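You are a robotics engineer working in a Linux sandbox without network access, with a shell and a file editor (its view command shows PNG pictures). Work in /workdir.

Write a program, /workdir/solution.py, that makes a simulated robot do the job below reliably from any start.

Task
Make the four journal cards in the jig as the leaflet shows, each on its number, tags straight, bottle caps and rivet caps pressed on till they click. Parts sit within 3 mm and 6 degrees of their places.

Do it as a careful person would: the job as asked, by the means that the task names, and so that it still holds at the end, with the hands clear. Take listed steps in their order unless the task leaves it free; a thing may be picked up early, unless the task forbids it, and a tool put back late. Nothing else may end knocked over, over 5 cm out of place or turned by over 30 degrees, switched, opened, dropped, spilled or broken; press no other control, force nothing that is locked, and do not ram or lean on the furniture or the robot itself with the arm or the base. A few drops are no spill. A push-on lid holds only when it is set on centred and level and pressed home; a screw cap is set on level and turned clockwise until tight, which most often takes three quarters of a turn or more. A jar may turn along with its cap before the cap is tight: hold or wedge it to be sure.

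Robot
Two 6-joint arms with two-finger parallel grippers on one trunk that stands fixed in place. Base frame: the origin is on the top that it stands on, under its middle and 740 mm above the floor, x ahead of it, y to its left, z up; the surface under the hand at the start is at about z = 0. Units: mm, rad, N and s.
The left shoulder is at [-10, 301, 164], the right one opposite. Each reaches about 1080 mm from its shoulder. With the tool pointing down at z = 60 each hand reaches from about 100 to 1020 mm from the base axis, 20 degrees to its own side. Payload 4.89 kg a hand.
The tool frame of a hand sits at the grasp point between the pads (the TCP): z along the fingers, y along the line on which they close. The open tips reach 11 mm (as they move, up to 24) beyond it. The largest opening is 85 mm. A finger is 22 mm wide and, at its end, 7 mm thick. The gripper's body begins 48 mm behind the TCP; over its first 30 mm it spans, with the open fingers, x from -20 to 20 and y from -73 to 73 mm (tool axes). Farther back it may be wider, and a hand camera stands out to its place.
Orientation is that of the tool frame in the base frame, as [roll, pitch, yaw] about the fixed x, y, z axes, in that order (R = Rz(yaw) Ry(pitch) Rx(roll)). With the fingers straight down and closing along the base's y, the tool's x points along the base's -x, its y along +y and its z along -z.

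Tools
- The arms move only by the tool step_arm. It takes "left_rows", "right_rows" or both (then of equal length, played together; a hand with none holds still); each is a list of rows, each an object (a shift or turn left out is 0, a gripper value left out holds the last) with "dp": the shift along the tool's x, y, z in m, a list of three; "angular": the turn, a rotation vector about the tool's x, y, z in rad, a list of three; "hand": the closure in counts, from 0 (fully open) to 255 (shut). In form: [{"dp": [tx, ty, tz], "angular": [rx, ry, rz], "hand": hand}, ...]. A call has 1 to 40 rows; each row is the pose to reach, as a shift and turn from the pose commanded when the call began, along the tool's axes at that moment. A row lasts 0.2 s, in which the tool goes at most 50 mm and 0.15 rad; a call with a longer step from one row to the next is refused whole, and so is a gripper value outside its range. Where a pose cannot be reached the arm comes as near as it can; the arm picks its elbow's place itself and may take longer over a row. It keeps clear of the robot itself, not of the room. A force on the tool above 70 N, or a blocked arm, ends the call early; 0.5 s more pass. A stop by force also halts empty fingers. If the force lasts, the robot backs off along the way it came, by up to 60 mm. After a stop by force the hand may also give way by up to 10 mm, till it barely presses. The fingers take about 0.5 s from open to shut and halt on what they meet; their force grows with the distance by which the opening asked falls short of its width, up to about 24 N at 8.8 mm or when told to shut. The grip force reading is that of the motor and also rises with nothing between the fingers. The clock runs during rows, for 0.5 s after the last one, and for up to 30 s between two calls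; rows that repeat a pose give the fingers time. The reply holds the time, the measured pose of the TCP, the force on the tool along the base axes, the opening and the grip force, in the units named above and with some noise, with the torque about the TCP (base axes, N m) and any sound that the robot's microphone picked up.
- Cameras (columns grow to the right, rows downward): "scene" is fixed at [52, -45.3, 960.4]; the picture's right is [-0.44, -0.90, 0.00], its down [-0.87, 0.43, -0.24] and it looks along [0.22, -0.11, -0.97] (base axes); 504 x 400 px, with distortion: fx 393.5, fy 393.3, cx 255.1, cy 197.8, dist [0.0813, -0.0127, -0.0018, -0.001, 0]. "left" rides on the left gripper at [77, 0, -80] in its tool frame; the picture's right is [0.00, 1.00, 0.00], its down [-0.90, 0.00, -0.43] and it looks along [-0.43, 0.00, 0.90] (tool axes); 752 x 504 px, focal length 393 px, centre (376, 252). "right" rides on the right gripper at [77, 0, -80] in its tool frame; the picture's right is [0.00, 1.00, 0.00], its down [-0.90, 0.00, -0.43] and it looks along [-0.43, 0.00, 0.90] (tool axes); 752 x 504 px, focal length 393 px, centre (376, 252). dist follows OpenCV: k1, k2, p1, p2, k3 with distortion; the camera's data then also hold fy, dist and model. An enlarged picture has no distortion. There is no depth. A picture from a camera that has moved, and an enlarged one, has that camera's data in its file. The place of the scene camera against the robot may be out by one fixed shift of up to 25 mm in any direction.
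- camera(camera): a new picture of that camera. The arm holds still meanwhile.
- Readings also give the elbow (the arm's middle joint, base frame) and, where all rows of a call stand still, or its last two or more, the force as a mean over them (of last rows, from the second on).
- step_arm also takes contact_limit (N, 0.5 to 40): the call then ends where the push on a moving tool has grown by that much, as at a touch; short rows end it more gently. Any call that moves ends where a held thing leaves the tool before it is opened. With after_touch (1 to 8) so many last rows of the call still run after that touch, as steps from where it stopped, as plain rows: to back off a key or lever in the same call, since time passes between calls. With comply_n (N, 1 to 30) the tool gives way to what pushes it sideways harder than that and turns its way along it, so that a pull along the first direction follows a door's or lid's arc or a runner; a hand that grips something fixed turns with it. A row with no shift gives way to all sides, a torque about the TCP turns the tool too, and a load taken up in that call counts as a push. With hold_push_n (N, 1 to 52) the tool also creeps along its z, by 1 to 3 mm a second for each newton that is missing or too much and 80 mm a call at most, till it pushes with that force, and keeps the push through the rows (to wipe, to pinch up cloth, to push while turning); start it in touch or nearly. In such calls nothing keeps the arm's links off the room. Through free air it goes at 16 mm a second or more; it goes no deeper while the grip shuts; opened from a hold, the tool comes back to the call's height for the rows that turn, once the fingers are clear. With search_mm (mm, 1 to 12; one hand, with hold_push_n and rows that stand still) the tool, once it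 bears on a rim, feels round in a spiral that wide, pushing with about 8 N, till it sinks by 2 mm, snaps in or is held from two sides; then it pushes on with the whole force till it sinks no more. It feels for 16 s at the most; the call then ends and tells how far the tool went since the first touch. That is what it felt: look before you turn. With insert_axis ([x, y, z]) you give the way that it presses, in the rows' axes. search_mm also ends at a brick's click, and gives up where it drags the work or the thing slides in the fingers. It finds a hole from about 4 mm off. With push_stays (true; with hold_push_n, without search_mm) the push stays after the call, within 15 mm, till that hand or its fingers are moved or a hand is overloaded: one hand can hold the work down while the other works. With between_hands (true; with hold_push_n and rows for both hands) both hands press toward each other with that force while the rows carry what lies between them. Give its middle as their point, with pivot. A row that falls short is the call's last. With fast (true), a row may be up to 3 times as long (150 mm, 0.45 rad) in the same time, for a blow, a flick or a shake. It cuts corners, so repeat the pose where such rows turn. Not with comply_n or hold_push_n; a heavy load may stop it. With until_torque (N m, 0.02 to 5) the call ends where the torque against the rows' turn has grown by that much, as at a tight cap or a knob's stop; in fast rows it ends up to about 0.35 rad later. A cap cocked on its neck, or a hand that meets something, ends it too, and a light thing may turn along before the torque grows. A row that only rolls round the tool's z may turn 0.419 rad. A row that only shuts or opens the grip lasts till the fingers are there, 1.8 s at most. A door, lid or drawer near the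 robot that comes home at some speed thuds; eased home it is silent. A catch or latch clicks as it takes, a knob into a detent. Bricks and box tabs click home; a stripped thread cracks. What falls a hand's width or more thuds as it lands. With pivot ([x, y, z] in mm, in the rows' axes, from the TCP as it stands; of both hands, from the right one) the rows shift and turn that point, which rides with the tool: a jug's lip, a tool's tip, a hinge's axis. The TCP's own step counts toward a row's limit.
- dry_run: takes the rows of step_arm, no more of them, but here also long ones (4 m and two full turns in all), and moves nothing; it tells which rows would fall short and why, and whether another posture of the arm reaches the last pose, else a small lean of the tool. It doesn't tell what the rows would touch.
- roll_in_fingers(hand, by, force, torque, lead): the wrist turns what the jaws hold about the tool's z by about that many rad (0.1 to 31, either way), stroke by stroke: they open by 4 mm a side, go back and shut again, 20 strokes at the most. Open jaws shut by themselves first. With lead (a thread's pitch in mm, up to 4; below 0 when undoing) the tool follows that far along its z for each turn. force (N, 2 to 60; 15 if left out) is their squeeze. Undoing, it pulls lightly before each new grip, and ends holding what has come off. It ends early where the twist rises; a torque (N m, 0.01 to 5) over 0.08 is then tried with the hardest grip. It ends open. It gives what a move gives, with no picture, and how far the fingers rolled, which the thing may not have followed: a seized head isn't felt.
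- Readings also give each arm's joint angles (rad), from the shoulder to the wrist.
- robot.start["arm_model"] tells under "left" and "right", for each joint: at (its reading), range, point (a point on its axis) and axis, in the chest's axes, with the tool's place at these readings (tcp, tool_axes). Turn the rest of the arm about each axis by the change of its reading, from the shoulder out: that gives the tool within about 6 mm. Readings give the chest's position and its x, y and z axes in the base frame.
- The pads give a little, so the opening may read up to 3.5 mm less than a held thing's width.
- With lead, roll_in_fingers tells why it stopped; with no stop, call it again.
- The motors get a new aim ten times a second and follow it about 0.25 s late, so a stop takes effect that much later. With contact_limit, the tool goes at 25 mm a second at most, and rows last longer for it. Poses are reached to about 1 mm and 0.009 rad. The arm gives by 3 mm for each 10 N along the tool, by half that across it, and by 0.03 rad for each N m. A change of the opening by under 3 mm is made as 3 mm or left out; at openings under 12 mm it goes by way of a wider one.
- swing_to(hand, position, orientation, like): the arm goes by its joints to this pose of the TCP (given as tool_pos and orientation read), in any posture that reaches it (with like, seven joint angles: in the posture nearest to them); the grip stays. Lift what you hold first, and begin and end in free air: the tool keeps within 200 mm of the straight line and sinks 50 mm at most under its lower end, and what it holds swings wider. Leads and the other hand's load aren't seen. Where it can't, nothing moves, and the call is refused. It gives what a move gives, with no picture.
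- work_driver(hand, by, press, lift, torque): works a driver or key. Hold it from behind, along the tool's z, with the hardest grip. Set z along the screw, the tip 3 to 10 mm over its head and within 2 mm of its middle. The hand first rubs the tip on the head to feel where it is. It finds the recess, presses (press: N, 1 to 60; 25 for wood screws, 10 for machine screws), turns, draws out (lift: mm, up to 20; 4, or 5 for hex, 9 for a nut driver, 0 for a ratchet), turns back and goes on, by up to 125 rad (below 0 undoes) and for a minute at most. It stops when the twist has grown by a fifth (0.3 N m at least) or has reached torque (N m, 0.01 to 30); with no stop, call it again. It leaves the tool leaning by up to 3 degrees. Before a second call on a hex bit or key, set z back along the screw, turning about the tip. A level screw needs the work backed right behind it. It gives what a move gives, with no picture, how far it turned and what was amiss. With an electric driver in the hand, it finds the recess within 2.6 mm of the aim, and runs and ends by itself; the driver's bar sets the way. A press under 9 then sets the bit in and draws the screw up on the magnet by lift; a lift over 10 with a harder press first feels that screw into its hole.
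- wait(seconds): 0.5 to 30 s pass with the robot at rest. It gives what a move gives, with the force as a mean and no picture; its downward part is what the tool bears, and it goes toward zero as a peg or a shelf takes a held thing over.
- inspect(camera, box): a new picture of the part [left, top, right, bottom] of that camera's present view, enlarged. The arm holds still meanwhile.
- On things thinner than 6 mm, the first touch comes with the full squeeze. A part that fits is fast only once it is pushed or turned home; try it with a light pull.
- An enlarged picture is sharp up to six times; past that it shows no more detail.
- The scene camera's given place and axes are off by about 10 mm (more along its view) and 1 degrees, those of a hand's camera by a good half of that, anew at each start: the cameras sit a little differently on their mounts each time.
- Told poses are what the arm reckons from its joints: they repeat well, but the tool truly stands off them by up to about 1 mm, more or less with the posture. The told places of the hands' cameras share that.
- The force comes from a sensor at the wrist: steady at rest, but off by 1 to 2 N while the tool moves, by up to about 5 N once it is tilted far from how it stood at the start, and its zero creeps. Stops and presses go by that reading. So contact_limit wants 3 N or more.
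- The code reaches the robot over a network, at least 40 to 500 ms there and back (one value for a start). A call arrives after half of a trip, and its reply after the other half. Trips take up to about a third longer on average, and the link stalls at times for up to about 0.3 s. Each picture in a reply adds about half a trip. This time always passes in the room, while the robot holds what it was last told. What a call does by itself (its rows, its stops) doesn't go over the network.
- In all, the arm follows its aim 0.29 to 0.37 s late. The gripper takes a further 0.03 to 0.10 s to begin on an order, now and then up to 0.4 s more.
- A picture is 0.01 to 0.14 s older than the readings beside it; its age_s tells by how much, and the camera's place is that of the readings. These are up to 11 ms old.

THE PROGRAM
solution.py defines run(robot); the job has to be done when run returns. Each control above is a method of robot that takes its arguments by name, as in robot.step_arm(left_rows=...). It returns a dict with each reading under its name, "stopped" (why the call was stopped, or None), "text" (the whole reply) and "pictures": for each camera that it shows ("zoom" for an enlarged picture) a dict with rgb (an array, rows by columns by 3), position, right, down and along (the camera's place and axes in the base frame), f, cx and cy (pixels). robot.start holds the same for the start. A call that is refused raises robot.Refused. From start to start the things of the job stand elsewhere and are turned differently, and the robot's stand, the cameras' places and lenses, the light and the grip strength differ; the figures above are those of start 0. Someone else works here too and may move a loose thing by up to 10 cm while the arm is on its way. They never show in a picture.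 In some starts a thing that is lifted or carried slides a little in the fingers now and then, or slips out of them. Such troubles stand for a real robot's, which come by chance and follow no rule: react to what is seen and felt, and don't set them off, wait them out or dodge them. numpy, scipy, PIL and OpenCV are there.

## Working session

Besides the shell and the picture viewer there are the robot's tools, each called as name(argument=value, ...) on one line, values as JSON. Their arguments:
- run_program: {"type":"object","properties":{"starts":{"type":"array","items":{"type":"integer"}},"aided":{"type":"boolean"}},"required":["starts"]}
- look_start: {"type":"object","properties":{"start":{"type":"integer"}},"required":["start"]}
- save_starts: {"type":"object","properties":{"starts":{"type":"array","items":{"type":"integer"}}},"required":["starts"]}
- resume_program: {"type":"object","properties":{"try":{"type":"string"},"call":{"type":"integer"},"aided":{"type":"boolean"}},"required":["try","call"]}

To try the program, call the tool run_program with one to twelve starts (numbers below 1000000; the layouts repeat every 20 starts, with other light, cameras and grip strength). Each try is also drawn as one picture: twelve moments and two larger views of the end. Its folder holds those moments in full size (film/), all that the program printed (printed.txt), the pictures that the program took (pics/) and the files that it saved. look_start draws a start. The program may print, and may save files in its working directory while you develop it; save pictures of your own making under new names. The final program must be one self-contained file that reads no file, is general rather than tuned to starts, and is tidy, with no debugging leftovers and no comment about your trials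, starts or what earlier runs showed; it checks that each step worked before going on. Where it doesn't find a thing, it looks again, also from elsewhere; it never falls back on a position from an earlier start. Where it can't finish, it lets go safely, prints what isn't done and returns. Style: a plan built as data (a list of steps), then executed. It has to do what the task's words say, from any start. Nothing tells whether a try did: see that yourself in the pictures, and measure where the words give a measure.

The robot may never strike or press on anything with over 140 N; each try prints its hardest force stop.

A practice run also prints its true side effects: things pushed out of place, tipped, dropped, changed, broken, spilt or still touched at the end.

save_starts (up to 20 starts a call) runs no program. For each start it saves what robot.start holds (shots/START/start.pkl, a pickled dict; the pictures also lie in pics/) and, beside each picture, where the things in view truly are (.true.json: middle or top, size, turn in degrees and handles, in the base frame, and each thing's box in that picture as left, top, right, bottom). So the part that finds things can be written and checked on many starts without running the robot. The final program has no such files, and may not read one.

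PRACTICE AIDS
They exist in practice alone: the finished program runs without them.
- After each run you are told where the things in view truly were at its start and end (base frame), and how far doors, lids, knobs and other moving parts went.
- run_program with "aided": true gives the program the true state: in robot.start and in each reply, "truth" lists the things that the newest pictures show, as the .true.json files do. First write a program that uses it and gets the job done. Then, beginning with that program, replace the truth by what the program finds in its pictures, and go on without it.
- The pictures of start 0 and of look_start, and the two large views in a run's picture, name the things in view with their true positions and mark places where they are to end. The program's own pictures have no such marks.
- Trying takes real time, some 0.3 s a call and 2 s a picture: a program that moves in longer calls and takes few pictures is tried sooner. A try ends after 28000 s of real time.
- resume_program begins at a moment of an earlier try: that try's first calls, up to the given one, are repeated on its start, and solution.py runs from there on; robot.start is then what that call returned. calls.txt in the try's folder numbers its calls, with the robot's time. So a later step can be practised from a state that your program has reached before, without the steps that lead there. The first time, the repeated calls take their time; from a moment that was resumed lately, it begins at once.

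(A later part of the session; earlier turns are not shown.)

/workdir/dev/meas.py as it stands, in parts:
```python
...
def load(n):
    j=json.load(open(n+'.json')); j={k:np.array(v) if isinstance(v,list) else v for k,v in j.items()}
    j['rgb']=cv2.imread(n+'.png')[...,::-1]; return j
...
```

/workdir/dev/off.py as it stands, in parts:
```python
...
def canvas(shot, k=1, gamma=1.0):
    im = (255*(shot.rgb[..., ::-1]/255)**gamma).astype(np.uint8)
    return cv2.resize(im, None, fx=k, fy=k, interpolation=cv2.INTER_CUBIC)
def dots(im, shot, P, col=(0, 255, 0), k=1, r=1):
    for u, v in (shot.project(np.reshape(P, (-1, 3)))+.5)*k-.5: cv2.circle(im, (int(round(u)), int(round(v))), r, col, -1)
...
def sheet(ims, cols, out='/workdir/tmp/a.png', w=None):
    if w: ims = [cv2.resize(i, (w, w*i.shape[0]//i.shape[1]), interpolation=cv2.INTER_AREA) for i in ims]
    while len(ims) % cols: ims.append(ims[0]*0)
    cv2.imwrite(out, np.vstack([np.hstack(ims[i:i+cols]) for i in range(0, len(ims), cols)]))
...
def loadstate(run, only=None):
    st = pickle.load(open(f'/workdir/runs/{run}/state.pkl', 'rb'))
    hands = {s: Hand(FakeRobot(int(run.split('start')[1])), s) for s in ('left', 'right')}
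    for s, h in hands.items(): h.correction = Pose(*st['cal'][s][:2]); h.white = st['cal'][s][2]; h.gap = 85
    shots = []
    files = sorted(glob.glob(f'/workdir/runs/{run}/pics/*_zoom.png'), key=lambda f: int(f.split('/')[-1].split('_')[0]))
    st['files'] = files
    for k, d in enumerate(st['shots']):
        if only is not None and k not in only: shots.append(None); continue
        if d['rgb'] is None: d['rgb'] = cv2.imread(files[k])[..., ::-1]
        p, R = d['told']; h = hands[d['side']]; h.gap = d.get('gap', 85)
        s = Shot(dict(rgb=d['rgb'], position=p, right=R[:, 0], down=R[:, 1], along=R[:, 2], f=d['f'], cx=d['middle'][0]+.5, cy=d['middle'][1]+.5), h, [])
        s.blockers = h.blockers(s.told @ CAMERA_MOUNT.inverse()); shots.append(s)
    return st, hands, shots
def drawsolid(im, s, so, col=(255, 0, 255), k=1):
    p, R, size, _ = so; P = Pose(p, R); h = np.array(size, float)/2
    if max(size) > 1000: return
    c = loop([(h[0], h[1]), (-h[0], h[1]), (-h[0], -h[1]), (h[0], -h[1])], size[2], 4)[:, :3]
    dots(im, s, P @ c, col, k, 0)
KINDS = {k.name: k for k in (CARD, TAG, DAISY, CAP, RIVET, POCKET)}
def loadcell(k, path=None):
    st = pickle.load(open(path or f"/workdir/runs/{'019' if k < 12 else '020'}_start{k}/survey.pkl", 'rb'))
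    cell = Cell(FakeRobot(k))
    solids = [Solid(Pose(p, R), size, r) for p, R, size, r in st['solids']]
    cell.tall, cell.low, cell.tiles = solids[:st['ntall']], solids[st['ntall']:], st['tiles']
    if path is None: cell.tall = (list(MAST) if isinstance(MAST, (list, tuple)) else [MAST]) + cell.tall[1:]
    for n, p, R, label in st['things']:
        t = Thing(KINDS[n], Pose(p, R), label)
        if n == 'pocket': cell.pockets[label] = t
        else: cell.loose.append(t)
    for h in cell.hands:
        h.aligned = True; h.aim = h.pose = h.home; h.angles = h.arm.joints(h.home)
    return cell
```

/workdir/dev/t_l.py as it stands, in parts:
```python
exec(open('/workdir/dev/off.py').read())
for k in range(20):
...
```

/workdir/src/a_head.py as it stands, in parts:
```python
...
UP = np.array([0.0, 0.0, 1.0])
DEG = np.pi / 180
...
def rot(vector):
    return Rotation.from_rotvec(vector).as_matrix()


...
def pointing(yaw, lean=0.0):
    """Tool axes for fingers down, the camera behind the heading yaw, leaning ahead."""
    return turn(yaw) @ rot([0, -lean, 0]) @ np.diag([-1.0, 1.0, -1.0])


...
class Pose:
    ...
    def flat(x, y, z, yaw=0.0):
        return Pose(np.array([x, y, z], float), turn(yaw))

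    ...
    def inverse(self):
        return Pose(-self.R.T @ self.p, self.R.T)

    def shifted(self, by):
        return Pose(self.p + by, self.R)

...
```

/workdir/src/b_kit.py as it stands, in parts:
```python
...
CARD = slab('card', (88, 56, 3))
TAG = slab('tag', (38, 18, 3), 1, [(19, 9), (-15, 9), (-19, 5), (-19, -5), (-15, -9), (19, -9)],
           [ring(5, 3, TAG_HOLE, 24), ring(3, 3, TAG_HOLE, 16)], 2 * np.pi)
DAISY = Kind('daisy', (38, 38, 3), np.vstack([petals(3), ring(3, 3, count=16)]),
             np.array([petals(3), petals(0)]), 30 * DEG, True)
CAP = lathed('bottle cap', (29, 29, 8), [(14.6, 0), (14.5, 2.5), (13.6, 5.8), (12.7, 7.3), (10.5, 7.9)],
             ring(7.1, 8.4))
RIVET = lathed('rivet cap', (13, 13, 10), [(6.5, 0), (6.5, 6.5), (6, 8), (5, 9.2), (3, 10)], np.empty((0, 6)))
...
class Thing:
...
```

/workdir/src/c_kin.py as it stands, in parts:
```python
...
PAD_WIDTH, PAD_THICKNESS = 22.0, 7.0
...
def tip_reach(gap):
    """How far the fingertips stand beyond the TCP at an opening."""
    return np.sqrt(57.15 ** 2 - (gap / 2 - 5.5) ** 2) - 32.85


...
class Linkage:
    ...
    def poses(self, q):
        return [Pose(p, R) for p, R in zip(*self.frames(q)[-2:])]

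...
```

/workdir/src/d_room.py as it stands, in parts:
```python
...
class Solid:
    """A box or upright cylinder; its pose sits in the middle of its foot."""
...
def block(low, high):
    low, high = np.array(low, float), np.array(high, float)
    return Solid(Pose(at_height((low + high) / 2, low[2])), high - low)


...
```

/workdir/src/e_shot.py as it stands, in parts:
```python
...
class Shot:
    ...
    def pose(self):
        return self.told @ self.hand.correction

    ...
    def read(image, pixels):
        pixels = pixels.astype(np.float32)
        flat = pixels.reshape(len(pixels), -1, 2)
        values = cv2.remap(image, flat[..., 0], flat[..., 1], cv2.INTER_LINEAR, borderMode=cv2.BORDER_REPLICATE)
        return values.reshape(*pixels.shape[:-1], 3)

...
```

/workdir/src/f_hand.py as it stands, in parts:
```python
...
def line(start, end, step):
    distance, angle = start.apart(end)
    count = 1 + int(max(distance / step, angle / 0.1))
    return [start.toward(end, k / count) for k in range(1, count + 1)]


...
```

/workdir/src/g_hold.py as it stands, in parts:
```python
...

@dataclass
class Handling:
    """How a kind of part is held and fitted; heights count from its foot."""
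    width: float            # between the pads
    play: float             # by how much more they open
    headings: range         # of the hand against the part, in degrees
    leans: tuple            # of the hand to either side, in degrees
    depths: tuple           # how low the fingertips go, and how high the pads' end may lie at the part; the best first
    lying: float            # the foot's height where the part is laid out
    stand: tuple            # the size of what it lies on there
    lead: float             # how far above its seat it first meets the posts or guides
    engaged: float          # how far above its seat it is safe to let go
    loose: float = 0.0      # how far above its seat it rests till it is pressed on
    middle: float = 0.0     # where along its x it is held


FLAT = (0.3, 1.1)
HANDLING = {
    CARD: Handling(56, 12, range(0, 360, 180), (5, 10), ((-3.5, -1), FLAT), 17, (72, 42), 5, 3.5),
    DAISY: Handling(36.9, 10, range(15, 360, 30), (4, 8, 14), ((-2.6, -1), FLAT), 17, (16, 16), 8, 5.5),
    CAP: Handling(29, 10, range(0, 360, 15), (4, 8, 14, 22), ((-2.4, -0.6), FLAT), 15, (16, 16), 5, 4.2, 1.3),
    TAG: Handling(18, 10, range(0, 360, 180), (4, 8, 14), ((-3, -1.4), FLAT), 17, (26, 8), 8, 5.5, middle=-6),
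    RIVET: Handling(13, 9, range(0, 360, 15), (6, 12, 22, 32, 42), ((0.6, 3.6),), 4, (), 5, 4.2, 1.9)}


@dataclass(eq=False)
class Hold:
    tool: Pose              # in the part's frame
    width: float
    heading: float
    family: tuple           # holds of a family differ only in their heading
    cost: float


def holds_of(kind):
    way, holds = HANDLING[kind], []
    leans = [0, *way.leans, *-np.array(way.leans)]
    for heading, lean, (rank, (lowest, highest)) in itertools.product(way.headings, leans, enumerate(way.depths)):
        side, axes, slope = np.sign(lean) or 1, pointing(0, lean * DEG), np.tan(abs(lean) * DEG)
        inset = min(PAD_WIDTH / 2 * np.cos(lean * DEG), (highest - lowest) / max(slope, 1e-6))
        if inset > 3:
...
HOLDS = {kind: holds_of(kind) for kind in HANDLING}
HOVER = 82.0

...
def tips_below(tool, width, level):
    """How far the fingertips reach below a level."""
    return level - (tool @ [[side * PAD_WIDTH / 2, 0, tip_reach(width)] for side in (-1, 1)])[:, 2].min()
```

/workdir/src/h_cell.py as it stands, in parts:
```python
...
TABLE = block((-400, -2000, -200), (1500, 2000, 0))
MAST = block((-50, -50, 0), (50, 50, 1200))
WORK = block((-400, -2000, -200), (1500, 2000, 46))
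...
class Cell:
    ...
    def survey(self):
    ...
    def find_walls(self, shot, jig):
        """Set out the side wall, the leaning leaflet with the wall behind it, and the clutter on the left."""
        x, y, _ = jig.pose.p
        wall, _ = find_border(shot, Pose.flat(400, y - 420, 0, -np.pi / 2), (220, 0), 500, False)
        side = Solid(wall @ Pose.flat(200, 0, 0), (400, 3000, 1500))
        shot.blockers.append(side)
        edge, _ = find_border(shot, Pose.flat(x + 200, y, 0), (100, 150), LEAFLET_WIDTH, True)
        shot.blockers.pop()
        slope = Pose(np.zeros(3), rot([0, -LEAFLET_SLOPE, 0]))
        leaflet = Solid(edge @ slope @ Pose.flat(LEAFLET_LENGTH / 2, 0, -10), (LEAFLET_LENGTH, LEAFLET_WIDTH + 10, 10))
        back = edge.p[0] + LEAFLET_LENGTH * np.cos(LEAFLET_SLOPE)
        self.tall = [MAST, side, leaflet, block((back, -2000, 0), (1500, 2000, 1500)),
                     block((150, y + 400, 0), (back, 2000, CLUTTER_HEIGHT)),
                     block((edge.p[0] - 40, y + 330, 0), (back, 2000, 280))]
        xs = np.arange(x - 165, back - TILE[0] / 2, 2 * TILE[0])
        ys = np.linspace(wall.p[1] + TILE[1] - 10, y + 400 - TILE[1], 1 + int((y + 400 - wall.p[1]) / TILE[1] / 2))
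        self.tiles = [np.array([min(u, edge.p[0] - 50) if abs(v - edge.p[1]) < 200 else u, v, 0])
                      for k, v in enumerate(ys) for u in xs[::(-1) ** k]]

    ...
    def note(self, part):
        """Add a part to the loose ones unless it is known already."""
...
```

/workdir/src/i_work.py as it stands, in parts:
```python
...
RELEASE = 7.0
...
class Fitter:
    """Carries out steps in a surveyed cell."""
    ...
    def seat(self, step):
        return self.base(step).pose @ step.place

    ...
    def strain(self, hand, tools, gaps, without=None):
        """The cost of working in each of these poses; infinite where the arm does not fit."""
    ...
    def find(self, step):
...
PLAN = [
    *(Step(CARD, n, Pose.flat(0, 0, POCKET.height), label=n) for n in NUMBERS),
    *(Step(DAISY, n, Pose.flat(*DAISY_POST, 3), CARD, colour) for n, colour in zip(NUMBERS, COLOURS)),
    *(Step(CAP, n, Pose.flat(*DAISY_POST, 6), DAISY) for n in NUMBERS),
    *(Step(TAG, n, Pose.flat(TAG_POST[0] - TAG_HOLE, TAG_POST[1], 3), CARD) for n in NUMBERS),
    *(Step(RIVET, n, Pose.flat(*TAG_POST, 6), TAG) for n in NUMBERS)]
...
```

```bash
cd /workdir && cp -r src tmp/src_019 && python - <<'EOF'
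import re
s=open('src/g_hold.py').read()
a=s.index('@dataclass\nclass Handling'); b=s.index('HOVER = 82.0')
new='''@dataclass
class Handling:
    """How a kind of part is held and fitted; heights count from its foot."""
    width: float            # between the pads
    play: float             # by how much more they open
    headings: range         # of the hand against the part, in degrees
    contact: tuple          # half the length of where the pads have to bear, and its height
    depths: tuple           # how low the fingertips may go, the best first
    lying: float            # the foot's height where the part is laid out
    stand: tuple            # the size of what it lies on there
    lead: float             # how far above its seat it first meets the posts or guides
    engaged: float          # how far above its seat it is safe to let go
    loose: float = 0.0      # how far above its seat it rests till it is pressed on
    middle: float = 0.0     # where along its x it is held


HANDLING = {
    CARD: Handling(56, 12, range(0, 360, 180), (5, 2.5), (-3.5, -6), 17, (72, 42), 5, 3.5),
    DAISY: Handling(36.9, 10, range(15, 360, 30), (4.9, 2.5), (-2.6, -4, -6), 17, (16, 16), 8, 5.5),
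    CAP: Handling(29, 10, range(0, 360, 15), (0, 2.2), (-1.8, -4), 15, (16, 16), 5, 4.2, 1.3),
    TAG: Handling(18, 10, range(0, 360, 180), (3, 2.5), (-2.6, -4, -6), 17, (26, 8), 8, 5.5, middle=-6),
    RIVET: Handling(13, 9, range(0, 360, 15), (0, 6.5), (0.4,), 4, (), 5, 4.2, 1.9)}
LEANS = (0, 6, 12, 18, 24, 30, 37, 45, 55)


@dataclass(eq=False)
class Hold:
    """A way to hold a part, apart from the hand's heading."""
    tool: Pose              # in the part's frame
    cost: float
    note: tuple = ()


def holds_of(kind):
    """The holds in which the pads get a purchase on a part, the best first."""
    way, holds = HANDLING[kind], []
    span, height = way.contact
    for (rank, depth), lean in itertools.product(enumerate(way.depths), np.array(LEANS) * DEG):
        insets = np.arange(-4, 15.0)
        along, up = insets[:, None] + [-span, span], height - depth
        across = along * np.cos(lean) + up * np.sin(lean)
        purchase = np.min([up * np.cos(lean) - along * np.sin(lean), across / 1.5, (PAD_WIDTH - across) / 1.5], axis=(0, 2))
        best = np.argmax(purchase - 0.01 * np.abs(insets - PAD_WIDTH / 2))
        for k, side in itertools.product(range(best, len(insets), 3) if kind is RIVET else [best], (1, -1)):
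            if purchase[k] > 0.2 and (lean or side > 0 or k != best):
                axes = pointing(0, side * lean)
                tool = Pose([-side * insets[k], 0, depth] - axes @ [side * PAD_WIDTH / 2, 0, tip_reach(way.width)], axes)
                holds.append(Hold(tool, lean / DEG / 6 + 1.5 * rank + 0.8 * max(0, 3.5 - purchase[k]) ** 2,
                                  (round(side * lean / DEG), depth, insets[k], round(purchase[k], 1))))
    return sorted(holds, key=lambda hold: hold.cost)


HOLDS = {kind: holds_of(kind) for kind in HANDLING}
'''
open('src/g_hold.py','w').write(s[:a]+new+s[b:])
s=open('src/h_cell.py').read()
s=s.replace("MAST = block((-50, -50, 0), (50, 50, 1200))","MAST = [block((-50, -32, 0), (48, 32, 135)), Solid(Pose(np.array([-6.0, 0, 0]), rot([0, -0.1, 0])), (72, 72, 1000), True),\n        block((-130, -100, 900), (105, 40, 1100))]")
s=s.replace("[MAST, ","[*MAST, ")
open('src/h_cell.py','w').write(s)
EOF
cat > dev/t_plan.py <<'EOF'
exec(open('/workdir/dev/off.py').read())
def best(f, part, seat, putcheck=True):
    way = HANDLING[part.kind]; res = (np.inf,)
    turns = [Pose.flat(way.middle, 0, 0, h*DEG) for h in way.headings]
    for hold in HOLDS[part.kind]:
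        if hold.cost >= res[0]: break
        for hand in f.cell.hands:
            picks = [part.pose @ t @ hold.tool for t in turns]
            picking = f.strain(hand, picks, (way.width+way.play, way.width), part)
            if not np.isfinite(picking).any(): continue
            if seat is None: cost = picking
            else:
                puts = [seat @ t @ hold.tool for t in turns]
                if part.kind is not CARD:
                    lift = max(way.loose, tips_below(puts[0], way.width, seat.p[2]))
                    if lift > way.engaged - 1.2: continue
                    puts = [t.shifted(lift*UP) for t in puts]
                putting = f.strain(hand, puts, (way.width+RELEASE,), part)
                cost = picking + (putting.min() if part.kind.round else putting)
            if cost.min() + hold.cost < res[0]: res = (round(cost.min()+hold.cost, 1), hand.side[0], way.headings[cost.argmin()], *[float(x) for x in hold.note])
    return res
if __name__ == '__main__':
    for k in map(int, sys.argv[2].split(',')) if len(sys.argv) > 2 else range(20):
        cell = loadcell(k); f = Fitter(cell); t0 = time.time()
        if sys.argv[1] != '0':
            for h in cell.hands: h.home = h.arm.poses(np.array(eval(sys.argv[1])))[0]
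        out = []
        for step in PLAN:
            part = f.find(step); seat = f.seat(step)
            r = best(f, part, seat)
            if r[0] > 6: out.append(f"   {step} {part.pose.p[:2].round()} {r}" + (f" pick-only {best(f, part, None)} put-only {best(f, Thing(part.kind, seat.shifted(8*UP)), None)}" if r[0] > 10 else ''))
            cell.loose.remove(part); part.pose = seat; cell.placed[step.kind, step.number] = part
        print(k, round(time.time()-t0, 1)); print('\n'.join(out)) if out else None
EOF
python - <<'EOF'
exec(open('/workdir/dev/off.py').read())
for k in HOLDS: print(k.name, len(HOLDS[k]), [(round(h.cost,1), *map(float,h.note)) for h in HOLDS[k] if h.note[0]>=0][:40:2])
EOF
python dev/t_plan.py 0 > tmp/p0.txt & python dev/t_plan.py "[0.7,-0.1,0.75,0.65,1.57,0]" > tmp/p1.txt; wait; cat tmp/p0.txt
```

```text
card 34 [(np.float64(0.0), 0.0, -3.5, 11.0, 4.0), (np.float64(1.5), 0.0, -6.0, 11.0, 4.0), (np.float64(2.5), 6.0, -6.0, 10.0, 3.9), (np.float64(4.5), 18.0, -6.0, 9.0, 3.8), (np.float64(5.8), 24.0, -6.0, 6.0, 2.9), (np.float64(7.5), 30.0, -6.0, 5.0, 2.4), (np.float64(10.6), 30.0, -3.5, 3.0, 0.8), (np.float64(12.6), 55.0, -6.0, -2.0, 2.0), (np.float64(14.8), 45.0, -3.5, 0.0, 0.5)]
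daisy 45 [(np.float64(0.0), 0.0, -2.6, 11.0, 4.1), (np.float64(1.5), 0.0, -4.0, 11.0, 4.1), (np.float64(3.0), 0.0, -6.0, 11.0, 4.1), (np.float64(3.5), 12.0, -4.0, 9.0, 3.5), (np.float64(5.0), 12.0, -6.0, 9.0, 3.9), (np.float64(6.0), 18.0, -6.0, 9.0, 3.8), (np.float64(7.2), 24.0, -6.0, 6.0, 3.0), (np.float64(8.9), 30.0, -6.0, 5.0, 2.4), (np.float64(10.8), 30.0, -4.0, 4.0, 1.2), (np.float64(12.4), 30.0, -2.6, 3.0, 0.5), (np.float64(12.7), 45.0, -6.0, 1.0, 1.8), (np.float64(15.0), 45.0, -4.0, 0.0, 0.8)]
bottle cap 34 [(np.float64(0.0), 0.0, -1.8, 11.0, 4.0), (np.float64(1.5), 0.0, -4.0, 11.0, 6.2), (np.float64(2.5), 6.0, -4.0, 8.0, 5.3), (np.float64(3.5), 12.0, -4.0, 6.0, 4.8), (np.float64(4.9), 24.0, -1.8, 3.0, 2.4), (np.float64(5.9), 30.0, -1.8, 2.0, 2.5), (np.float64(7.7), 37.0, -1.8, 1.0, 2.1), (np.float64(9.0), 45.0, -4.0, 1.0, 3.4), (np.float64(10.6), 55.0, -1.8, 0.0, 2.2)]
tag 51 [(np.float64(0.0), 0.0, -2.6, 11.0, 5.1), (np.float64(1.5), 0.0, -4.0, 11.0, 5.3), (np.float64(2.5), 6.0, -4.0, 10.0, 5.1), (np.float64(3.5), 12.0, -4.0, 8.0, 4.1), (np.float64(4.1), 18.0, -2.6, 5.0, 2.3), (np.float64(5.0), 12.0, -6.0, 9.0, 5.1), (np.float64(6.0), 24.0, -4.0, 5.0, 2.7), (np.float64(7.0), 24.0, -6.0, 6.0, 4.1), (np.float64(8.0), 30.0, -6.0, 4.0, 3.4), (np.float64(9.2), 37.0, -6.0, 3.0, 3.2), (np.float64(10.7), 45.0, -6.0, 1.0, 3.1), (np.float64(11.4), 45.0, -4.0, 1.0, 1.8), (np.float64(12.4), 55.0, -4.0, -1.0, 2.0), (np.float64(13.2), 55.0, -2.6, -1.0, 1.3)]
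rivet cap 49 [(np.float64(0.0), 0.0, 0.4, 11.0, 6.1), (np.float64(0.0), 0.0, 0.4, 14.0, 5.3), (np.float64(1.0), 6.0, 0.4, 11.0, 4.9), (np.float64(2.0), 12.0, 0.4, 6.0, 4.7), (np.float64(2.0), 12.0, 0.4, 12.0, 3.5), (np.float64(3.0), 18.0, 0.4, 8.0, 3.3), (np.float64(4.0), 24.0, 0.4, 4.0, 3.9), (np.float64(5.0), 30.0, 0.4, 3.0, 3.8), (np.float64(6.2), 30.0, 0.4, 6.0, 2.3), (np.float64(7.2), 24.0, 0.4, 10.0, 1.5), (np.float64(8.3), 37.0, 0.4, 5.0, 1.9), (np.float64(10.7), 45.0, 0.4, 4.0, 1.5), (np.float64(12.3), 24.0, 0.4, 13.0, 0.3)]
0 3.9
   rivet cap on card 9 [ 286. -446.] (inf,) pick-only (inf,) put-only (np.float64(0.0), 'r', 180, 0.0, 0.4, 14.0, 5.3)
1 2.7
   bottle cap on card 3 [ 176. -383.] (np.float64(6.4), 'l', 285, 24.0, -1.8, 3.0, 2.4)
2 3.7
   tag on card 8 [472. 138.] (np.float64(8.0), 'r', 180, 18.0, -2.6, 5.0, 2.3)
   rivet cap on card 5 [ 591. -400.] (inf,) pick-only (inf,) put-only (np.float64(0.0), 'r', 0, 0.0, 0.4, 11.0, 6.1)
3 1.9
   rivet cap on card 8 [ 113. -262.] (np.float64(6.2), 'r', 60, -37.0, 0.4, 2.0, 3.5)
4 4.1
   rivet cap on card 3 [ 527. -442.] (np.float64(8.2), 'l', 345, 30.0, 0.4, 3.0, 3.8)
   rivet cap on card 9 [ 273. -435.] (inf,) pick-only (inf,) put-only (np.float64(0.3), 'r', 60, 0.0, 0.4, 14.0, 5.3)
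5 3.5
   rivet cap on card 5 [ 421. -671.] (inf,) pick-only (inf,) put-only (np.float64(0.0), 'r', 0, 0.0, 0.4, 11.0, 6.1)
   rivet cap on card 3 [ 371. -694.] (inf,) pick-only (inf,) put-only (np.float64(0.0), 'r', 0, 0.0, 0.4, 11.0, 6.1)
6 5.1
   daisy on card 3 [ 174. -343.] (np.float64(7.4), 'l', 255, 12.0, -4.0, 9.0, 3.5)
   bottle cap on card 3 [ 179. -408.] (np.float64(6.5), 'l', 270, 24.0, -1.8, 3.0, 2.4)
   rivet cap on card 3 [ 271. -460.] (inf,) pick-only (inf,) put-only (np.float64(0.0), 'r', 0, 0.0, 0.4, 11.0, 6.1)
   rivet cap on card 9 [ 214. -470.] (inf,) pick-only (inf,) put-only (np.float64(0.0), 'r', 240, 0.0, 0.4, 14.0, 5.3)
7 5.5
   tag on card 8 [465. 131.] (np.float64(7.1), 'r', 180, 18.0, -2.6, 5.0, 2.3)
   rivet cap on card 3 [ 445. -522.] (np.float64(16.7), 'l', 270, 30.0, 0.4, 9.0, 0.8) pick-only (np.float64(16.2), 'l', 270, 30.0, 0.4, 9.0, 0.8) put-only (np.float64(0.0), 'r', 0, 0.0, 0.4, 11.0, 6.1)
   rivet cap on card 9 [ 278. -456.] (inf,) pick-only (inf,) put-only (np.float64(0.0), 'r', 0, 0.0, 0.4, 11.0, 6.1)
8 1.6
   card 9 [ 220. -250.] (np.float64(6.5), 'l', 180, -18.0, -6.0, 9.0, 3.8)
   tag on card 3 [ 375. -250.] (np.float64(7.4), 'r', 180, 18.0, -2.6, 5.0, 2.3)
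9 2.8
   tag on card 9 [ 425. -164.] (np.float64(7.1), 'r', 180, 18.0, -2.6, 5.0, 2.3)
   rivet cap on card 3 [ 308. -670.] (inf,) pick-only (inf,) put-only (np.float64(0.0), 'r', 0, 0.0, 0.4, 11.0, 6.1)
10 3.6
   card 9 [ 249. -250.] (np.float64(6.4), 'l', 0, 18.0, -6.0, 9.0, 3.8)
   tag on card 3 [ 405. -152.] (np.float64(6.9), 'l', 180, -12.0, -2.6, 7.0, 2.9)
   rivet cap on card 5 [ 636. -728.] (inf,) pick-only (inf,) put-only (np.float64(0.0), 'r', 0, 0.0, 0.4, 11.0, 6.1)
   rivet cap on card 3 [ 425. -769.] (inf,) pick-only (inf,) put-only (np.float64(0.7), 'l', 120, 0.0, 0.4, 14.0, 5.3)
11 1.2
   card 9 [ 272. -266.] (np.float64(6.4), 'l', 0, 18.0, -6.0, 9.0, 3.8)
   tag on card 8 [ 473. -159.] (np.float64(8.9), 'r', 180, 24.0, -4.0, 5.0, 2.7)
   tag on card 3 [ 423. -160.] (np.float64(7.5), 'r', 180, 18.0, -2.6, 5.0, 2.3)
12 2.9
   tag on card 8 [488. 127.] (np.float64(6.8), 'r', 180, 18.0, -2.6, 5.0, 2.3)
   rivet cap on card 5 [ 591. -431.] (np.float64(7.4), 'l', 315, 24.0, 0.4, 4.0, 3.9)
13 4.9
   card 9 [ 247. -256.] (np.float64(6.4), 'l', 0, 18.0, -6.0, 9.0, 3.8)
   tag on card 3 [ 411. -171.] (np.float64(7.4), 'r', 180, 18.0, -2.6, 5.0, 2.3)
   rivet cap on card 8 [ 287. -638.] (inf,) pick-only (inf,) put-only (np.float64(0.0), 'r', 0, 0.0, 0.4, 11.0, 6.1)
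   rivet cap on card 9 [ 318. -747.] (inf,) pick-only (inf,) put-only (np.float64(0.0), 'r', 90, 0.0, 0.4, 11.0, 6.1)
14 1.4
   card 9 [ 232. -260.] (np.float64(6.4), 'l', 0, 18.0, -6.0, 9.0, 3.8)
   tag on card 3 [ 390. -163.] (np.float64(7.5), 'r', 180, 18.0, -2.6, 5.0, 2.3)
15 4.9
   tag on card 8 [469. 143.] (np.float64(9.2), 'r', 180, 24.0, -4.0, 5.0, 2.7)
   rivet cap on card 5 [ 535. -454.] (np.float64(6.9), 'l', 150, -24.0, 0.4, 7.0, 2.7)
   rivet cap on card 3 [ 225. -402.] (inf,) pick-only (inf,) put-only (np.float64(0.0), 'r', 0, 0.0, 0.4, 11.0, 6.1)
   rivet cap on card 9 [ 156. -473.] (np.float64(11.0), 'l', 15, -45.0, 0.4, 1.0, 3.3) pick-only (np.float64(10.5), 'l', 195, 45.0, 0.4, 1.0, 3.3) put-only (np.float64(0.0), 'r', 210, 0.0, 0.4, 14.0, 5.3)
16 1.5
   tag on card 8 [472. 144.] (np.float64(8.9), 'r', 180, 24.0, -4.0, 5.0, 2.7)
17 2.8
   tag on card 8 [459. 144.] (np.float64(7.8), 'r', 180, 18.0, -2.6, 5.0, 2.3)
   rivet cap on card 3 [ 668. -433.] (inf,) pick-only (inf,) put-only (np.float64(0.0), 'r', 0, 0.0, 0.4, 11.0, 6.1)
18 3.9
   tag on card 5 [486. 136.] (np.float64(7.9), 'r', 180, 18.0, -2.6, 5.0, 2.3)
   rivet cap on card 9 [ 284. -454.] (inf,) pick-only (inf,) put-only (np.float64(0.2), 'r', 60, 0.0, 0.4, 14.0, 5.3)
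19 4.2
   rivet cap on card 3 [ 599. -400.] (np.float64(13.1), 'l', 180, -55.0, 0.4, 0.0, 3.3) pick-only (np.float64(12.4), 'l', 180, -55.0, 0.4, 0.0, 3.3) put-only (np.float64(0.0), 'r', 0, 0.0, 0.4, 11.0, 6.1)
   rivet cap on card 9 [ 479. -478.] (inf,) pick-only (inf,) put-only (np.float64(0.1), 'r', 240, 0.0, 0.4, 14.0, 5.3)
```

```bash
cd /workdir && diff tmp/p0.txt tmp/p1.txt | grep -v "^[<>] [0-9]* [0-9.]*$" | grep "^[<>]" | sed 's/np.float64//g' | cut -c1-110; cat > dev/t_l.py <<'EOF'
exec(open('/workdir/dev/off.py').read())
ims=[]
for k in (0,2,4,7,15,16,5,9,8,10,11,13):
    c=loadcell(k)
    j=json.load(open(glob.glob(f'/workdir/shots/{k}/pics/*scene.json')[0])); im=cv2.imread(glob.glob(f'/workdir/shots/{k}/pics/*scene.png')[0])
    Rm=np.array([j['right'],j['down'],j['along']]); jy=np.mean([p.pose.p[1] for p in c.pockets.values()])
    X,Y=np.meshgrid(np.arange(760,60,-2.2), jy+np.arange(760,-60,-2.2), indexing='ij')
    L=(np.dstack([X,Y,0*X])-j['position'])@Rm.T; xy=L[...,:2]/L[...,2:]; r2=(xy**2).sum(-1,keepdims=True); d=j.get('dist',[0,0])
    xy=xy*(1+d[0]*r2+d[1]*r2**2); u=(xy[...,0]*j['f']+j['cx']).astype(np.float32); v=(xy[...,1]*j['f']+j['cy']).astype(np.float32)
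    o=cv2.remap(im,u,v,cv2.INTER_CUBIC)
    for yy in (330,400): cv2.line(o,(int((760-yy)/2.2),0),(int((760-yy)/2.2),400),(0,255,0),1)
    cv2.putText(o,str(k),(5,20),0,0.7,(0,0,255),2); ims.append(o)
sheet(ims,4)
EOF
python dev/t_l.py
```

```text
<    bottle cap on card 3 [ 176. -383.] ((6.4), 'l', 285, 24.0, -1.8, 3.0, 2.4)
>    bottle cap on card 3 [ 176. -383.] ((6.4), 'l', 300, 24.0, -1.8, 3.0, 2.4)
<    rivet cap on card 8 [ 113. -262.] ((6.2), 'r', 60, -37.0, 0.4, 2.0, 3.5)
<    daisy on card 3 [ 174. -343.] ((7.4), 'l', 255, 12.0, -4.0, 9.0, 3.5)
```

View /workdir/tmp/a.png

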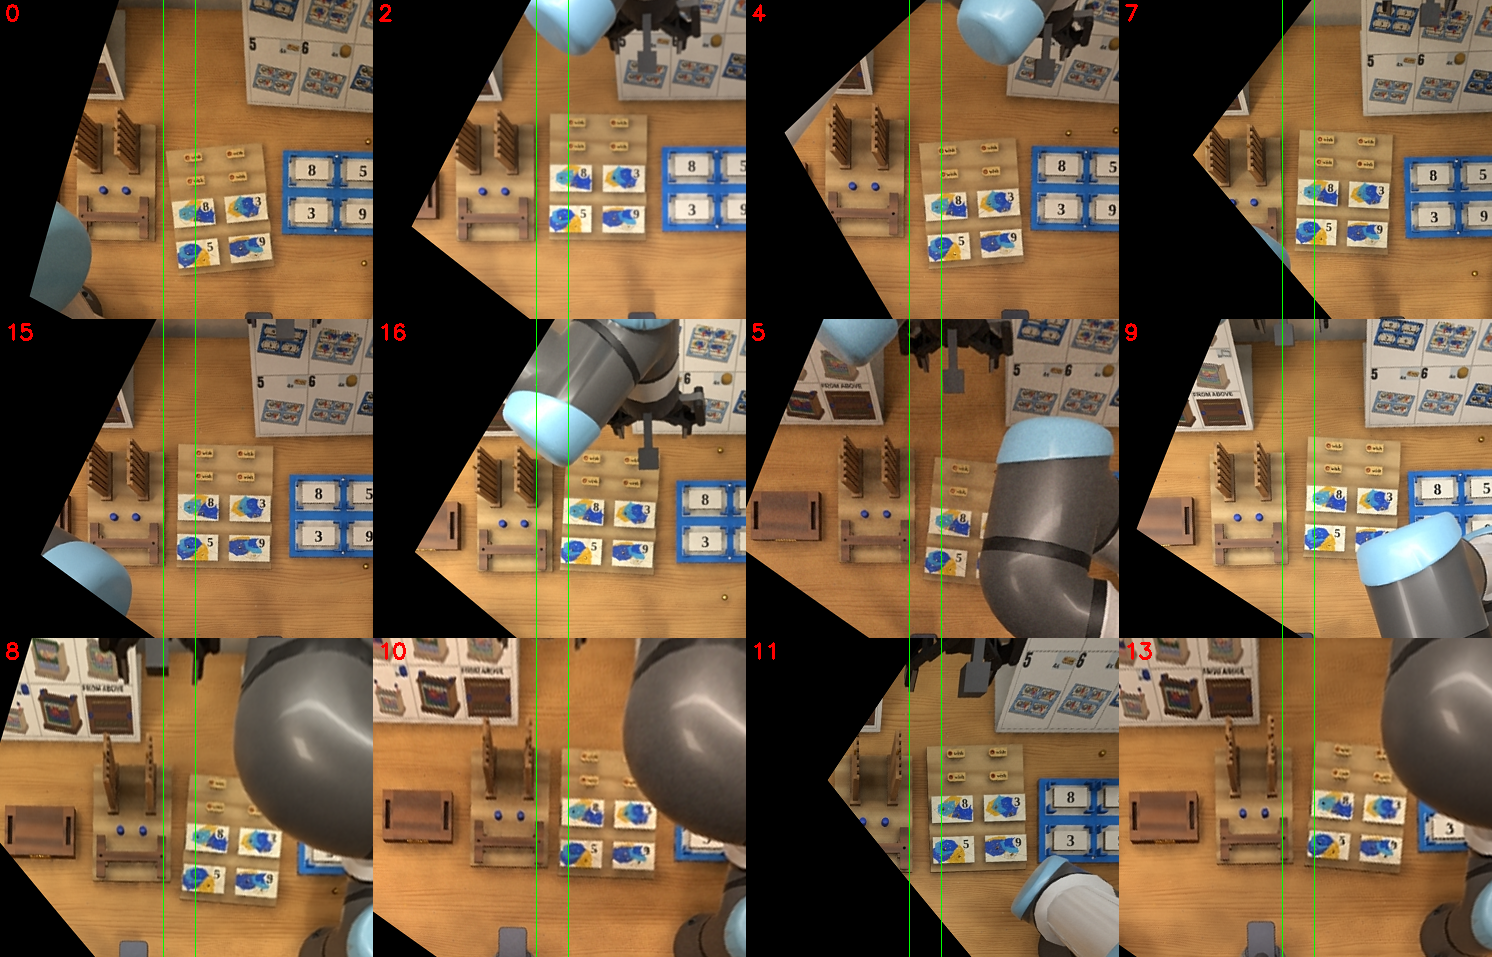

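```bash
cd /workdir && sed -i 's/block((edge.p\[0\] - 40, y + 330, 0), (back, 2000, 280))/block((edge.p[0] - 40, y + 410, 0), (back, 2000, 280))/' src/h_cell.py && python - <<'EOF'
s=open('/workdir/dev/off.py').read()
s=s.replace("    for n, p, R, label in st['things']:\n        t = Thing(KINDS[n], Pose(p, R), label)\n        if n == 'pocket'","    if path is None: cell.tall[-1].pose.p[1] += 80\n    for n, p, R, label in st['things']:\n        t = Thing(KINDS[n], Pose(p, R), label)\n        if n == 'rivet cap' and path is None: t.pose.p[2] = max(s.pose.p[2]+s.size[2] for s in cell.low if s.size[0] > 100 and (np.abs(s.pose.inverse() @ p)[:2] < np.array(s.size[:2])/2).all())\n        if n == 'pocket'")
open('/workdir/dev/off.py','w').write(s)
EOF
cat > dev/t_map.py <<'EOF'
__name__='x'
exec(open('/workdir/dev/t_plan.py').read())
k=int(sys.argv[2]); cell = loadcell(k); f = Fitter(cell); cell.loose=[]; cell.low=cell.low[:1]
if sys.argv[1] != '0':
    for h in cell.hands: h.home = h.arm.poses(np.array(eval(sys.argv[1])))[0]
wall=cell.tall[3].pose.p[1]+200; lf=cell.tall[4]; print('wall',wall,'leaflet',lf.pose @ [-148,-215,0], lf.pose @ [148,-215,0])
ys=wall+np.array([10,16,25,45,70,100,125,150,200,260,330,400])
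print('    ', ' '.join(f'{y:5.0f}' for y in ys))
for x in (660,630,590,550,500,440,300,230,190,160,130,100,70):
    row=[]
    for y in ys:
        r=best(f, Thing(RIVET, Pose.flat(x,y,0)), None)
        row.append('    -' if not np.isfinite(r[0]) else f'{r[0]:4.0f}{r[1]}')
    print(f'{x:4d}', ' '.join(row), flush=True)
EOF
(python dev/t_map.py 0 2 > tmp/m0.txt; python dev/t_plan.py 0 > tmp/p0.txt) & (python dev/t_map.py "[0.7,-0.1,0.75,0.65,1.57,0]" 2 > tmp/m1.txt;  python dev/t_map.py 0 10 > tmp/m2.txt); wait; cat tmp/m0.txt tmp/m1.txt tmp/m2.txt;  sed 's/np.float64//g' tmp/p0.txt | grep "^  " | cut -c1-150
```

```text
wall -536.4011591848067 leaflet [ 538.8  -371.4    -5.03] [ 700.02 -371.4   243.22]
      -526  -520  -511  -491  -466  -436  -411  -386  -336  -276  -206  -136
 660     -     -     -     -     -     -     -     -     -     -     -     -
 630     -     -     -   12r     -     -     -     -     -     -     -     -
 590     -     -   11r   10l   10l   12l     -     -     -     -     -     -
 550     -   13r   10r    7l    6l    7l    8l     -     -     -     -     -
 500     -   11l    8l    6l    4l    3l    3l    2l    1l    1r    1r    1r
 440     -    8l    7l    5l    3l    2l    2l    1l    1l    1r    1r    1r
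 300   16l    8l    7l    5l    2l    1l    1l    1l    1l    2r     -     -
 230   16l    8l    7l    5l    4l    3l    3l    2l    1l    1l    1l    1l
 190     -     -    8l    7l    6l    5l    5l    4l    3l    3l    2l    1l
 160     -     -   13l   11l    8l   10l    9l    7l    6l    6r    4l    1l
 130     -     -     -     -     -     -     -     -   10l    7r    5r    1l
 100     -     -     -     -     -     -     -     -     -    8r    6r    2l
  70     -     -     -     -     -     -     -     -     -    8r    7r    4l
wall -536.4011591848067 leaflet [ 538.8  -371.4    -5.03] [ 700.02 -371.4   243.22]
      -526  -520  -511  -491  -466  -436  -411  -386  -336  -276  -206  -136
 660     -     -     -     -     -     -     -     -     -     -     -     -
 630     -     -     -   12r     -     -     -     -     -     -     -     -
 590     -     -   11r   10l   10l   12l     -     -     -     -     -     -
 550     -   13r   10r    7l    6l    7l    8l     -     -     -     -     -
 500     -   11l    8l    6l    4l    3l    3l    2l    1l    1r    1r    1r
 440     -    8l    7l    5l    3l    2l    2l    1l    1l    1r    1r    1r
 300   16l    8l    7l    5l    2l    1l    1l    1l    1l    2r     -     -
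 230   16l    8l    7l    5l    4l    3l    3l    2l    1l    1l    1l    1l
 190     -     -    8l    7l    6l    5l    5l    4l    2l    1l    1l    1l
 160     -     -   13l   11l    8l   10l    9l    7l    5l    1l    1l    1l
 130     -     -     -     -     -     -     -     -    7l    2l    1l    1l
 100     -     -     -     -     -     -     -     -     -    4l    1l    2l
  70     -     -     -     -     -     -     -     -     -    6l    2l    3l
wall -834.0115143414791 leaflet [ 539.23 -675.01   -5.03] [ 700.44 -675.01  243.22]
      -824  -818  -809  -789  -764  -734  -709  -684  -634  -574  -504  -434
 660     -     -     -   11r    6r     -     -     -     -     -     -     -
 630     -     -    8r    6r    5r    3r     -     -     -     -     -     -
 590     -   13r    8r    5r    3r    2r    4r     -     -     -     -     -
 550   16r    8r    7r    4r    2r    1r    2r     -     -     -     -     -
 500   16r    8r    6r    4r    2r    1r    1r    1r    1r    1r    1r    1r
 440   16r    8r    6r    4r    2r    1r    1r    1r    1r    1r    1r    1r
 300   16r    8r    6r    4r    2r    1r    1r    1r    1r    2r     -     -
 230   16r    8r    6r    4r    2r    1r    1r    1r    1r    3r    5r    4l
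 190   16r    8r    7r    4r    2r    1r    1r    1r    2r    3r    5r    5l
 160   16r    8r    7r    4r    2r    1r    1r    1r    2r    4r    7r   10l
 130   16r    8r    7r    4r    2r    1r    1r    1r    2r    4r     -     -
 100   16r    8r    7r    4r    2r    1r    1r    1r    3r    5r     -     -
  70   16r    8r    7r    4r    2r    1r    1r    1r    3r    5r     -     -
   rivet cap on card 3 [ 293. -505.] ((6.6), 'l', 270, 30.0, 0.4, 3.0, 3.8)
   bottle cap on card 3 [ 176. -383.] ((6.4), 'l', 285, 24.0, -1.8, 3.0, 2.4)
   rivet cap on card 5 [ 591. -400.] (inf,) pick-only (inf,) put-only ((0.0), 'r', 0, 0.0, 0.4, 11.0, 6.1)
   rivet cap on card 3 [ 431. -503.] ((6.5), 'l', 270, 24.0, 0.4, 4.0, 3.9)
   rivet cap on card 9 [ 164. -341.] ((6.6), 'l', 180, 30.0, 0.4, 3.0, 3.8)
   rivet cap on card 8 [ 113. -262.] ((6.8), 'r', 60, -37.0, 0.4, 2.0, 3.5)
   rivet cap on card 9 [ 183. -460.] ((6.2), 'l', 210, 18.0, 0.4, 8.0, 3.3)
   rivet cap on card 3 [ 527. -442.] ((8.6), 'l', 345, 24.0, 0.4, 7.0, 2.7)
   daisy on card 3 [ 174. -343.] ((7.4), 'l', 255, 12.0, -4.0, 9.0, 3.5)
   bottle cap on card 3 [ 179. -408.] ((6.5), 'l', 270, 24.0, -1.8, 3.0, 2.4)
   rivet cap on card 5 [ 529. -424.] ((6.1), 'l', 135, -12.0, 0.4, 12.0, 3.5)
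   rivet cap on card 3 [ 445. -522.] ((16.7), 'l', 270, 30.0, 0.4, 9.0, 0.8) pick-only ((16.2), 'l', 270, 30.0, 0.4, 9.0, 0.8) put-only ((0.0), 'r', 0
   card 9 [ 220. -250.] ((6.5), 'l', 180, -18.0, -6.0, 9.0, 3.8)
   tag on card 9 [ 425. -164.] ((7.1), 'r', 180, 18.0, -2.6, 5.0, 2.3)
   card 9 [ 249. -250.] ((6.4), 'l', 0, 18.0, -6.0, 9.0, 3.8)
   tag on card 3 [ 405. -152.] ((6.9), 'l', 180, -12.0, -2.6, 7.0, 2.9)
   rivet cap on card 5 [ 636. -728.] (inf,) pick-only (inf,) put-only ((0.0), 'r', 0, 0.0, 0.4, 11.0, 6.1)
   card 9 [ 272. -266.] ((6.4), 'l', 0, 18.0, -6.0, 9.0, 3.8)
   tag on card 3 [ 423. -160.] ((7.5), 'r', 180, 18.0, -2.6, 5.0, 2.3)
   rivet cap on card 5 [ 591. -431.] ((8.0), 'l', 315, 24.0, 0.4, 4.0, 3.9)
   card 9 [ 247. -256.] ((6.4), 'l', 0, 18.0, -6.0, 9.0, 3.8)
   tag on card 3 [ 411. -171.] ((7.4), 'r', 180, 18.0, -2.6, 5.0, 2.3)
   rivet cap on card 8 [ 287. -638.] ((6.9), 'r', 330, -24.0, 0.4, 7.0, 2.7)
   card 9 [ 232. -260.] ((6.4), 'l', 0, 18.0, -6.0, 9.0, 3.8)
   tag on card 3 [ 390. -163.] ((7.5), 'r', 180, 18.0, -2.6, 5.0, 2.3)
   rivet cap on card 5 [ 535. -454.] ((7.5), 'r', 270, 24.0, 0.4, 4.0, 3.9)
   rivet cap on card 9 [ 156. -473.] ((11.8), 'l', 195, 45.0, 0.4, 1.0, 3.3) pick-only ((11.3), 'l', 195, 45.0, 0.4, 1.0, 3.3) put-only ((0.0), 'r', 2
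   rivet cap on card 3 [ 668. -433.] ((20.4), 'r', 150, -55.0, 0.4, 3.0, 1.0) pick-only ((19.7), 'r', 150, -55.0, 0.4, 3.0, 1.0) put-only ((0.0), 'r',
   rivet cap on card 9 [ 415. -489.] ((6.3), 'l', 270, 18.0, 0.4, 5.0, 4.3)
   rivet cap on card 3 [ 453. -506.] ((6.6), 'l', 270, 30.0, 0.4, 3.0, 3.8)
   rivet cap on card 3 [ 599. -400.] ((13.9), 'l', 180, -55.0, 0.4, 0.0, 3.3) pick-only ((13.2), 'l', 180, -55.0, 0.4, 0.0, 3.3) put-only ((0.0), 'r',
```

```bash
cd /workdir && cat > dev/t_l.py <<'EOF'
exec(open('/workdir/dev/off.py').read())
ims=[]
for run,pt in (('019_start2',(591,-400,0)),('019_start10',(636,-728,0))):
    st=pickle.load(open(f'/workdir/runs/{run}/state.pkl','rb'))
    sc=[]
    for k,d in enumerate(st['shots']):
        L=Pose(*d['told']).inverse() @ np.array(pt,float); uv=d['middle']+d['f']*L[:2]/L[2]
        if L[2]>0 and 60<uv[0]<690 and 60<uv[1]<400: sc.append((L[2]/d['f'],k))
    ks=[k for _,k in sorted(sc)[:2]]; print(run,sorted(sc)[:6])
    st,hands,shots=loadstate(run,ks)
    for k in ks:
        s=shots[k]; im=canvas(s)
        so=st['solids']
        for i in (2,): drawsolid(im,s,so[i])
        back=so[3][0][0]-so[3][2][0]/2; wall=so[1][0][1]+200
        dots(im,s,[[back,y,0] for y in np.arange(wall,wall+300,5)],(0,255,0),r=0); dots(im,s,[[x,wall,0] for x in np.arange(300,back,5)],(0,255,0),r=0)
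        ims.append(im)
sheet(ims,2)
EOF
python dev/t_l.py
```

```text
019_start2 [(np.float64(0.6563085330178969), 122), (np.float64(0.8292611175229554), 17), (np.float64(1.903988365758353), 0)]
019_start10 [(np.float64(0.8233033505613184), 17), (np.float64(0.900112355263932), 16), (np.float64(1.9534242046407788), 0)]
```

View /workdir/tmp/a.png

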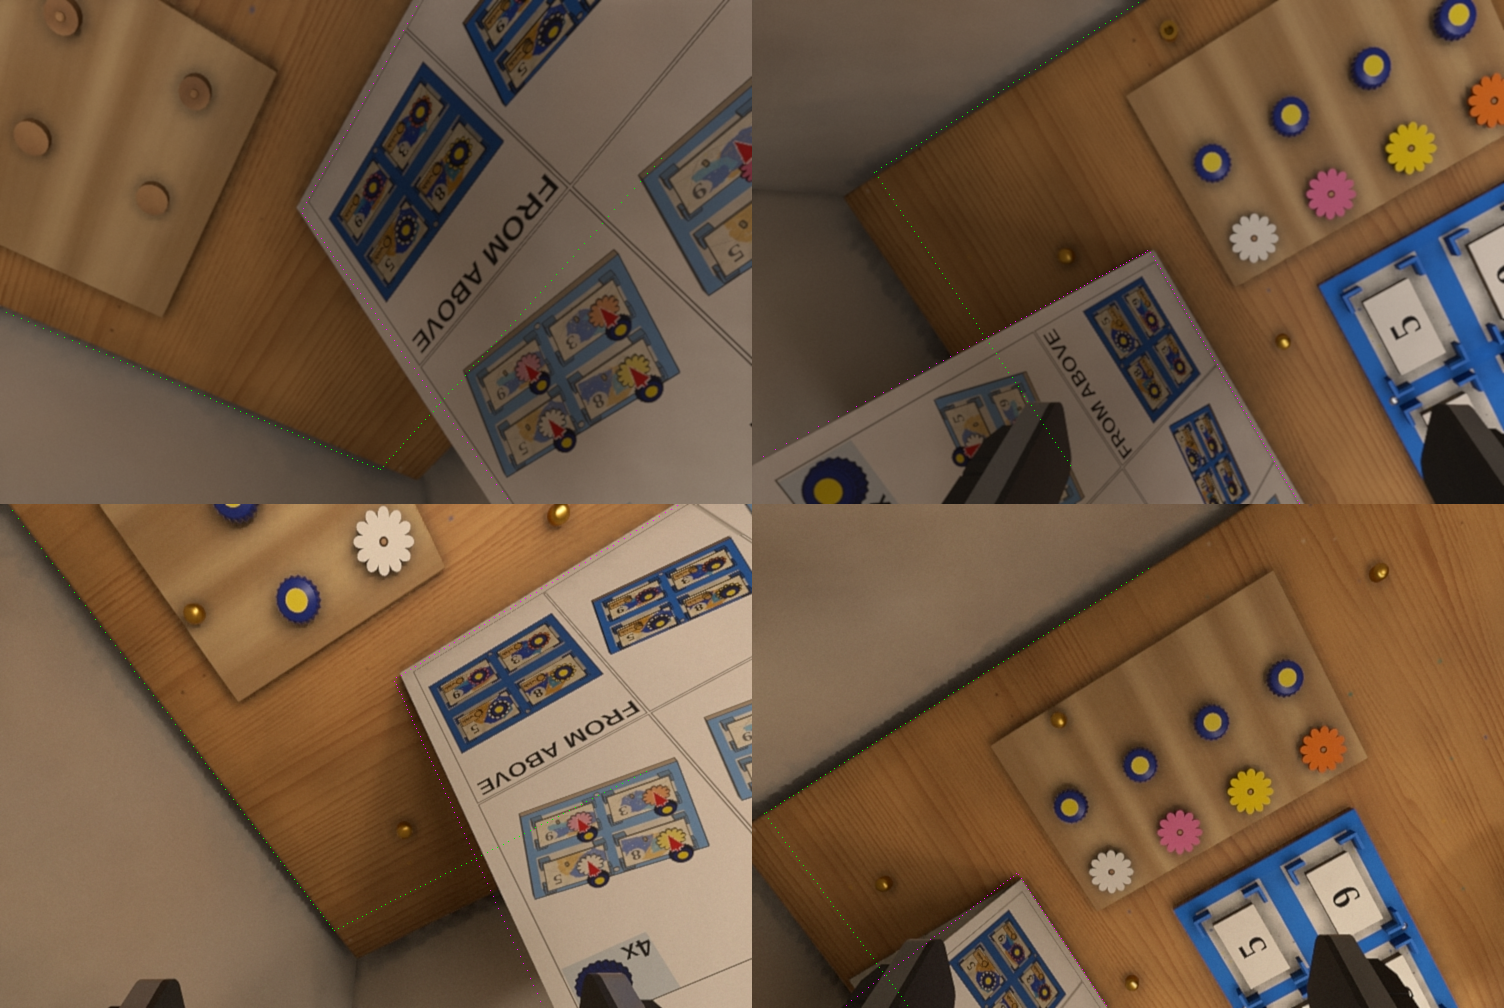

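```bash
cd /workdir && cat > dev/t_l.py <<'EOF'
exec(open('/workdir/dev/off.py').read())
ims=[]
for k in range(20):
    run=f"{'019' if k<12 else '020'}_start{k}"
    st=pickle.load(open(f'/workdir/runs/{run}/survey.pkl','rb'))
    files = sorted(glob.glob(f'/workdir/runs/{run}/pics/*_zoom.png'), key=lambda f: int(f.split('/')[-1].split('_')[0]))
    for n,p,R,l in st['things']:
        if n!='rivet cap': continue
        sc=[]
        for i,d in enumerate(st['shots']):
            if i<15: continue
            L=(Pose(*d['told'])@Pose(*st['cal'][d['side']][:2])).inverse() @ (p+[0,0,5]); uv=d['middle']+d['f']*L[:2]/L[2]
            if L[2]>0 and 12<uv[0]<740 and 12<uv[1]<492: sc.append((np.hypot(*(uv-[376,200])),i,uv))
        row=[]
        for _,i,uv in sorted(sc,key=lambda s:s[0])[:1]:
            im=cv2.imread(files[i]); c=cv2.getRectSubPix(im,(36,36),tuple(map(float,uv))); c=cv2.resize(c,(126,126),interpolation=cv2.INTER_CUBIC)
            c=(255*(c/255)**0.7).astype(np.uint8)
            cv2.putText(c,f'{k}:{p[0]:.0f},{p[1]:.0f}',(1,12),0,0.45,(255,255,255),1); ims.append(c)
sheet(ims,12)
EOF
python dev/t_l.py
```

```text
(no output)
```

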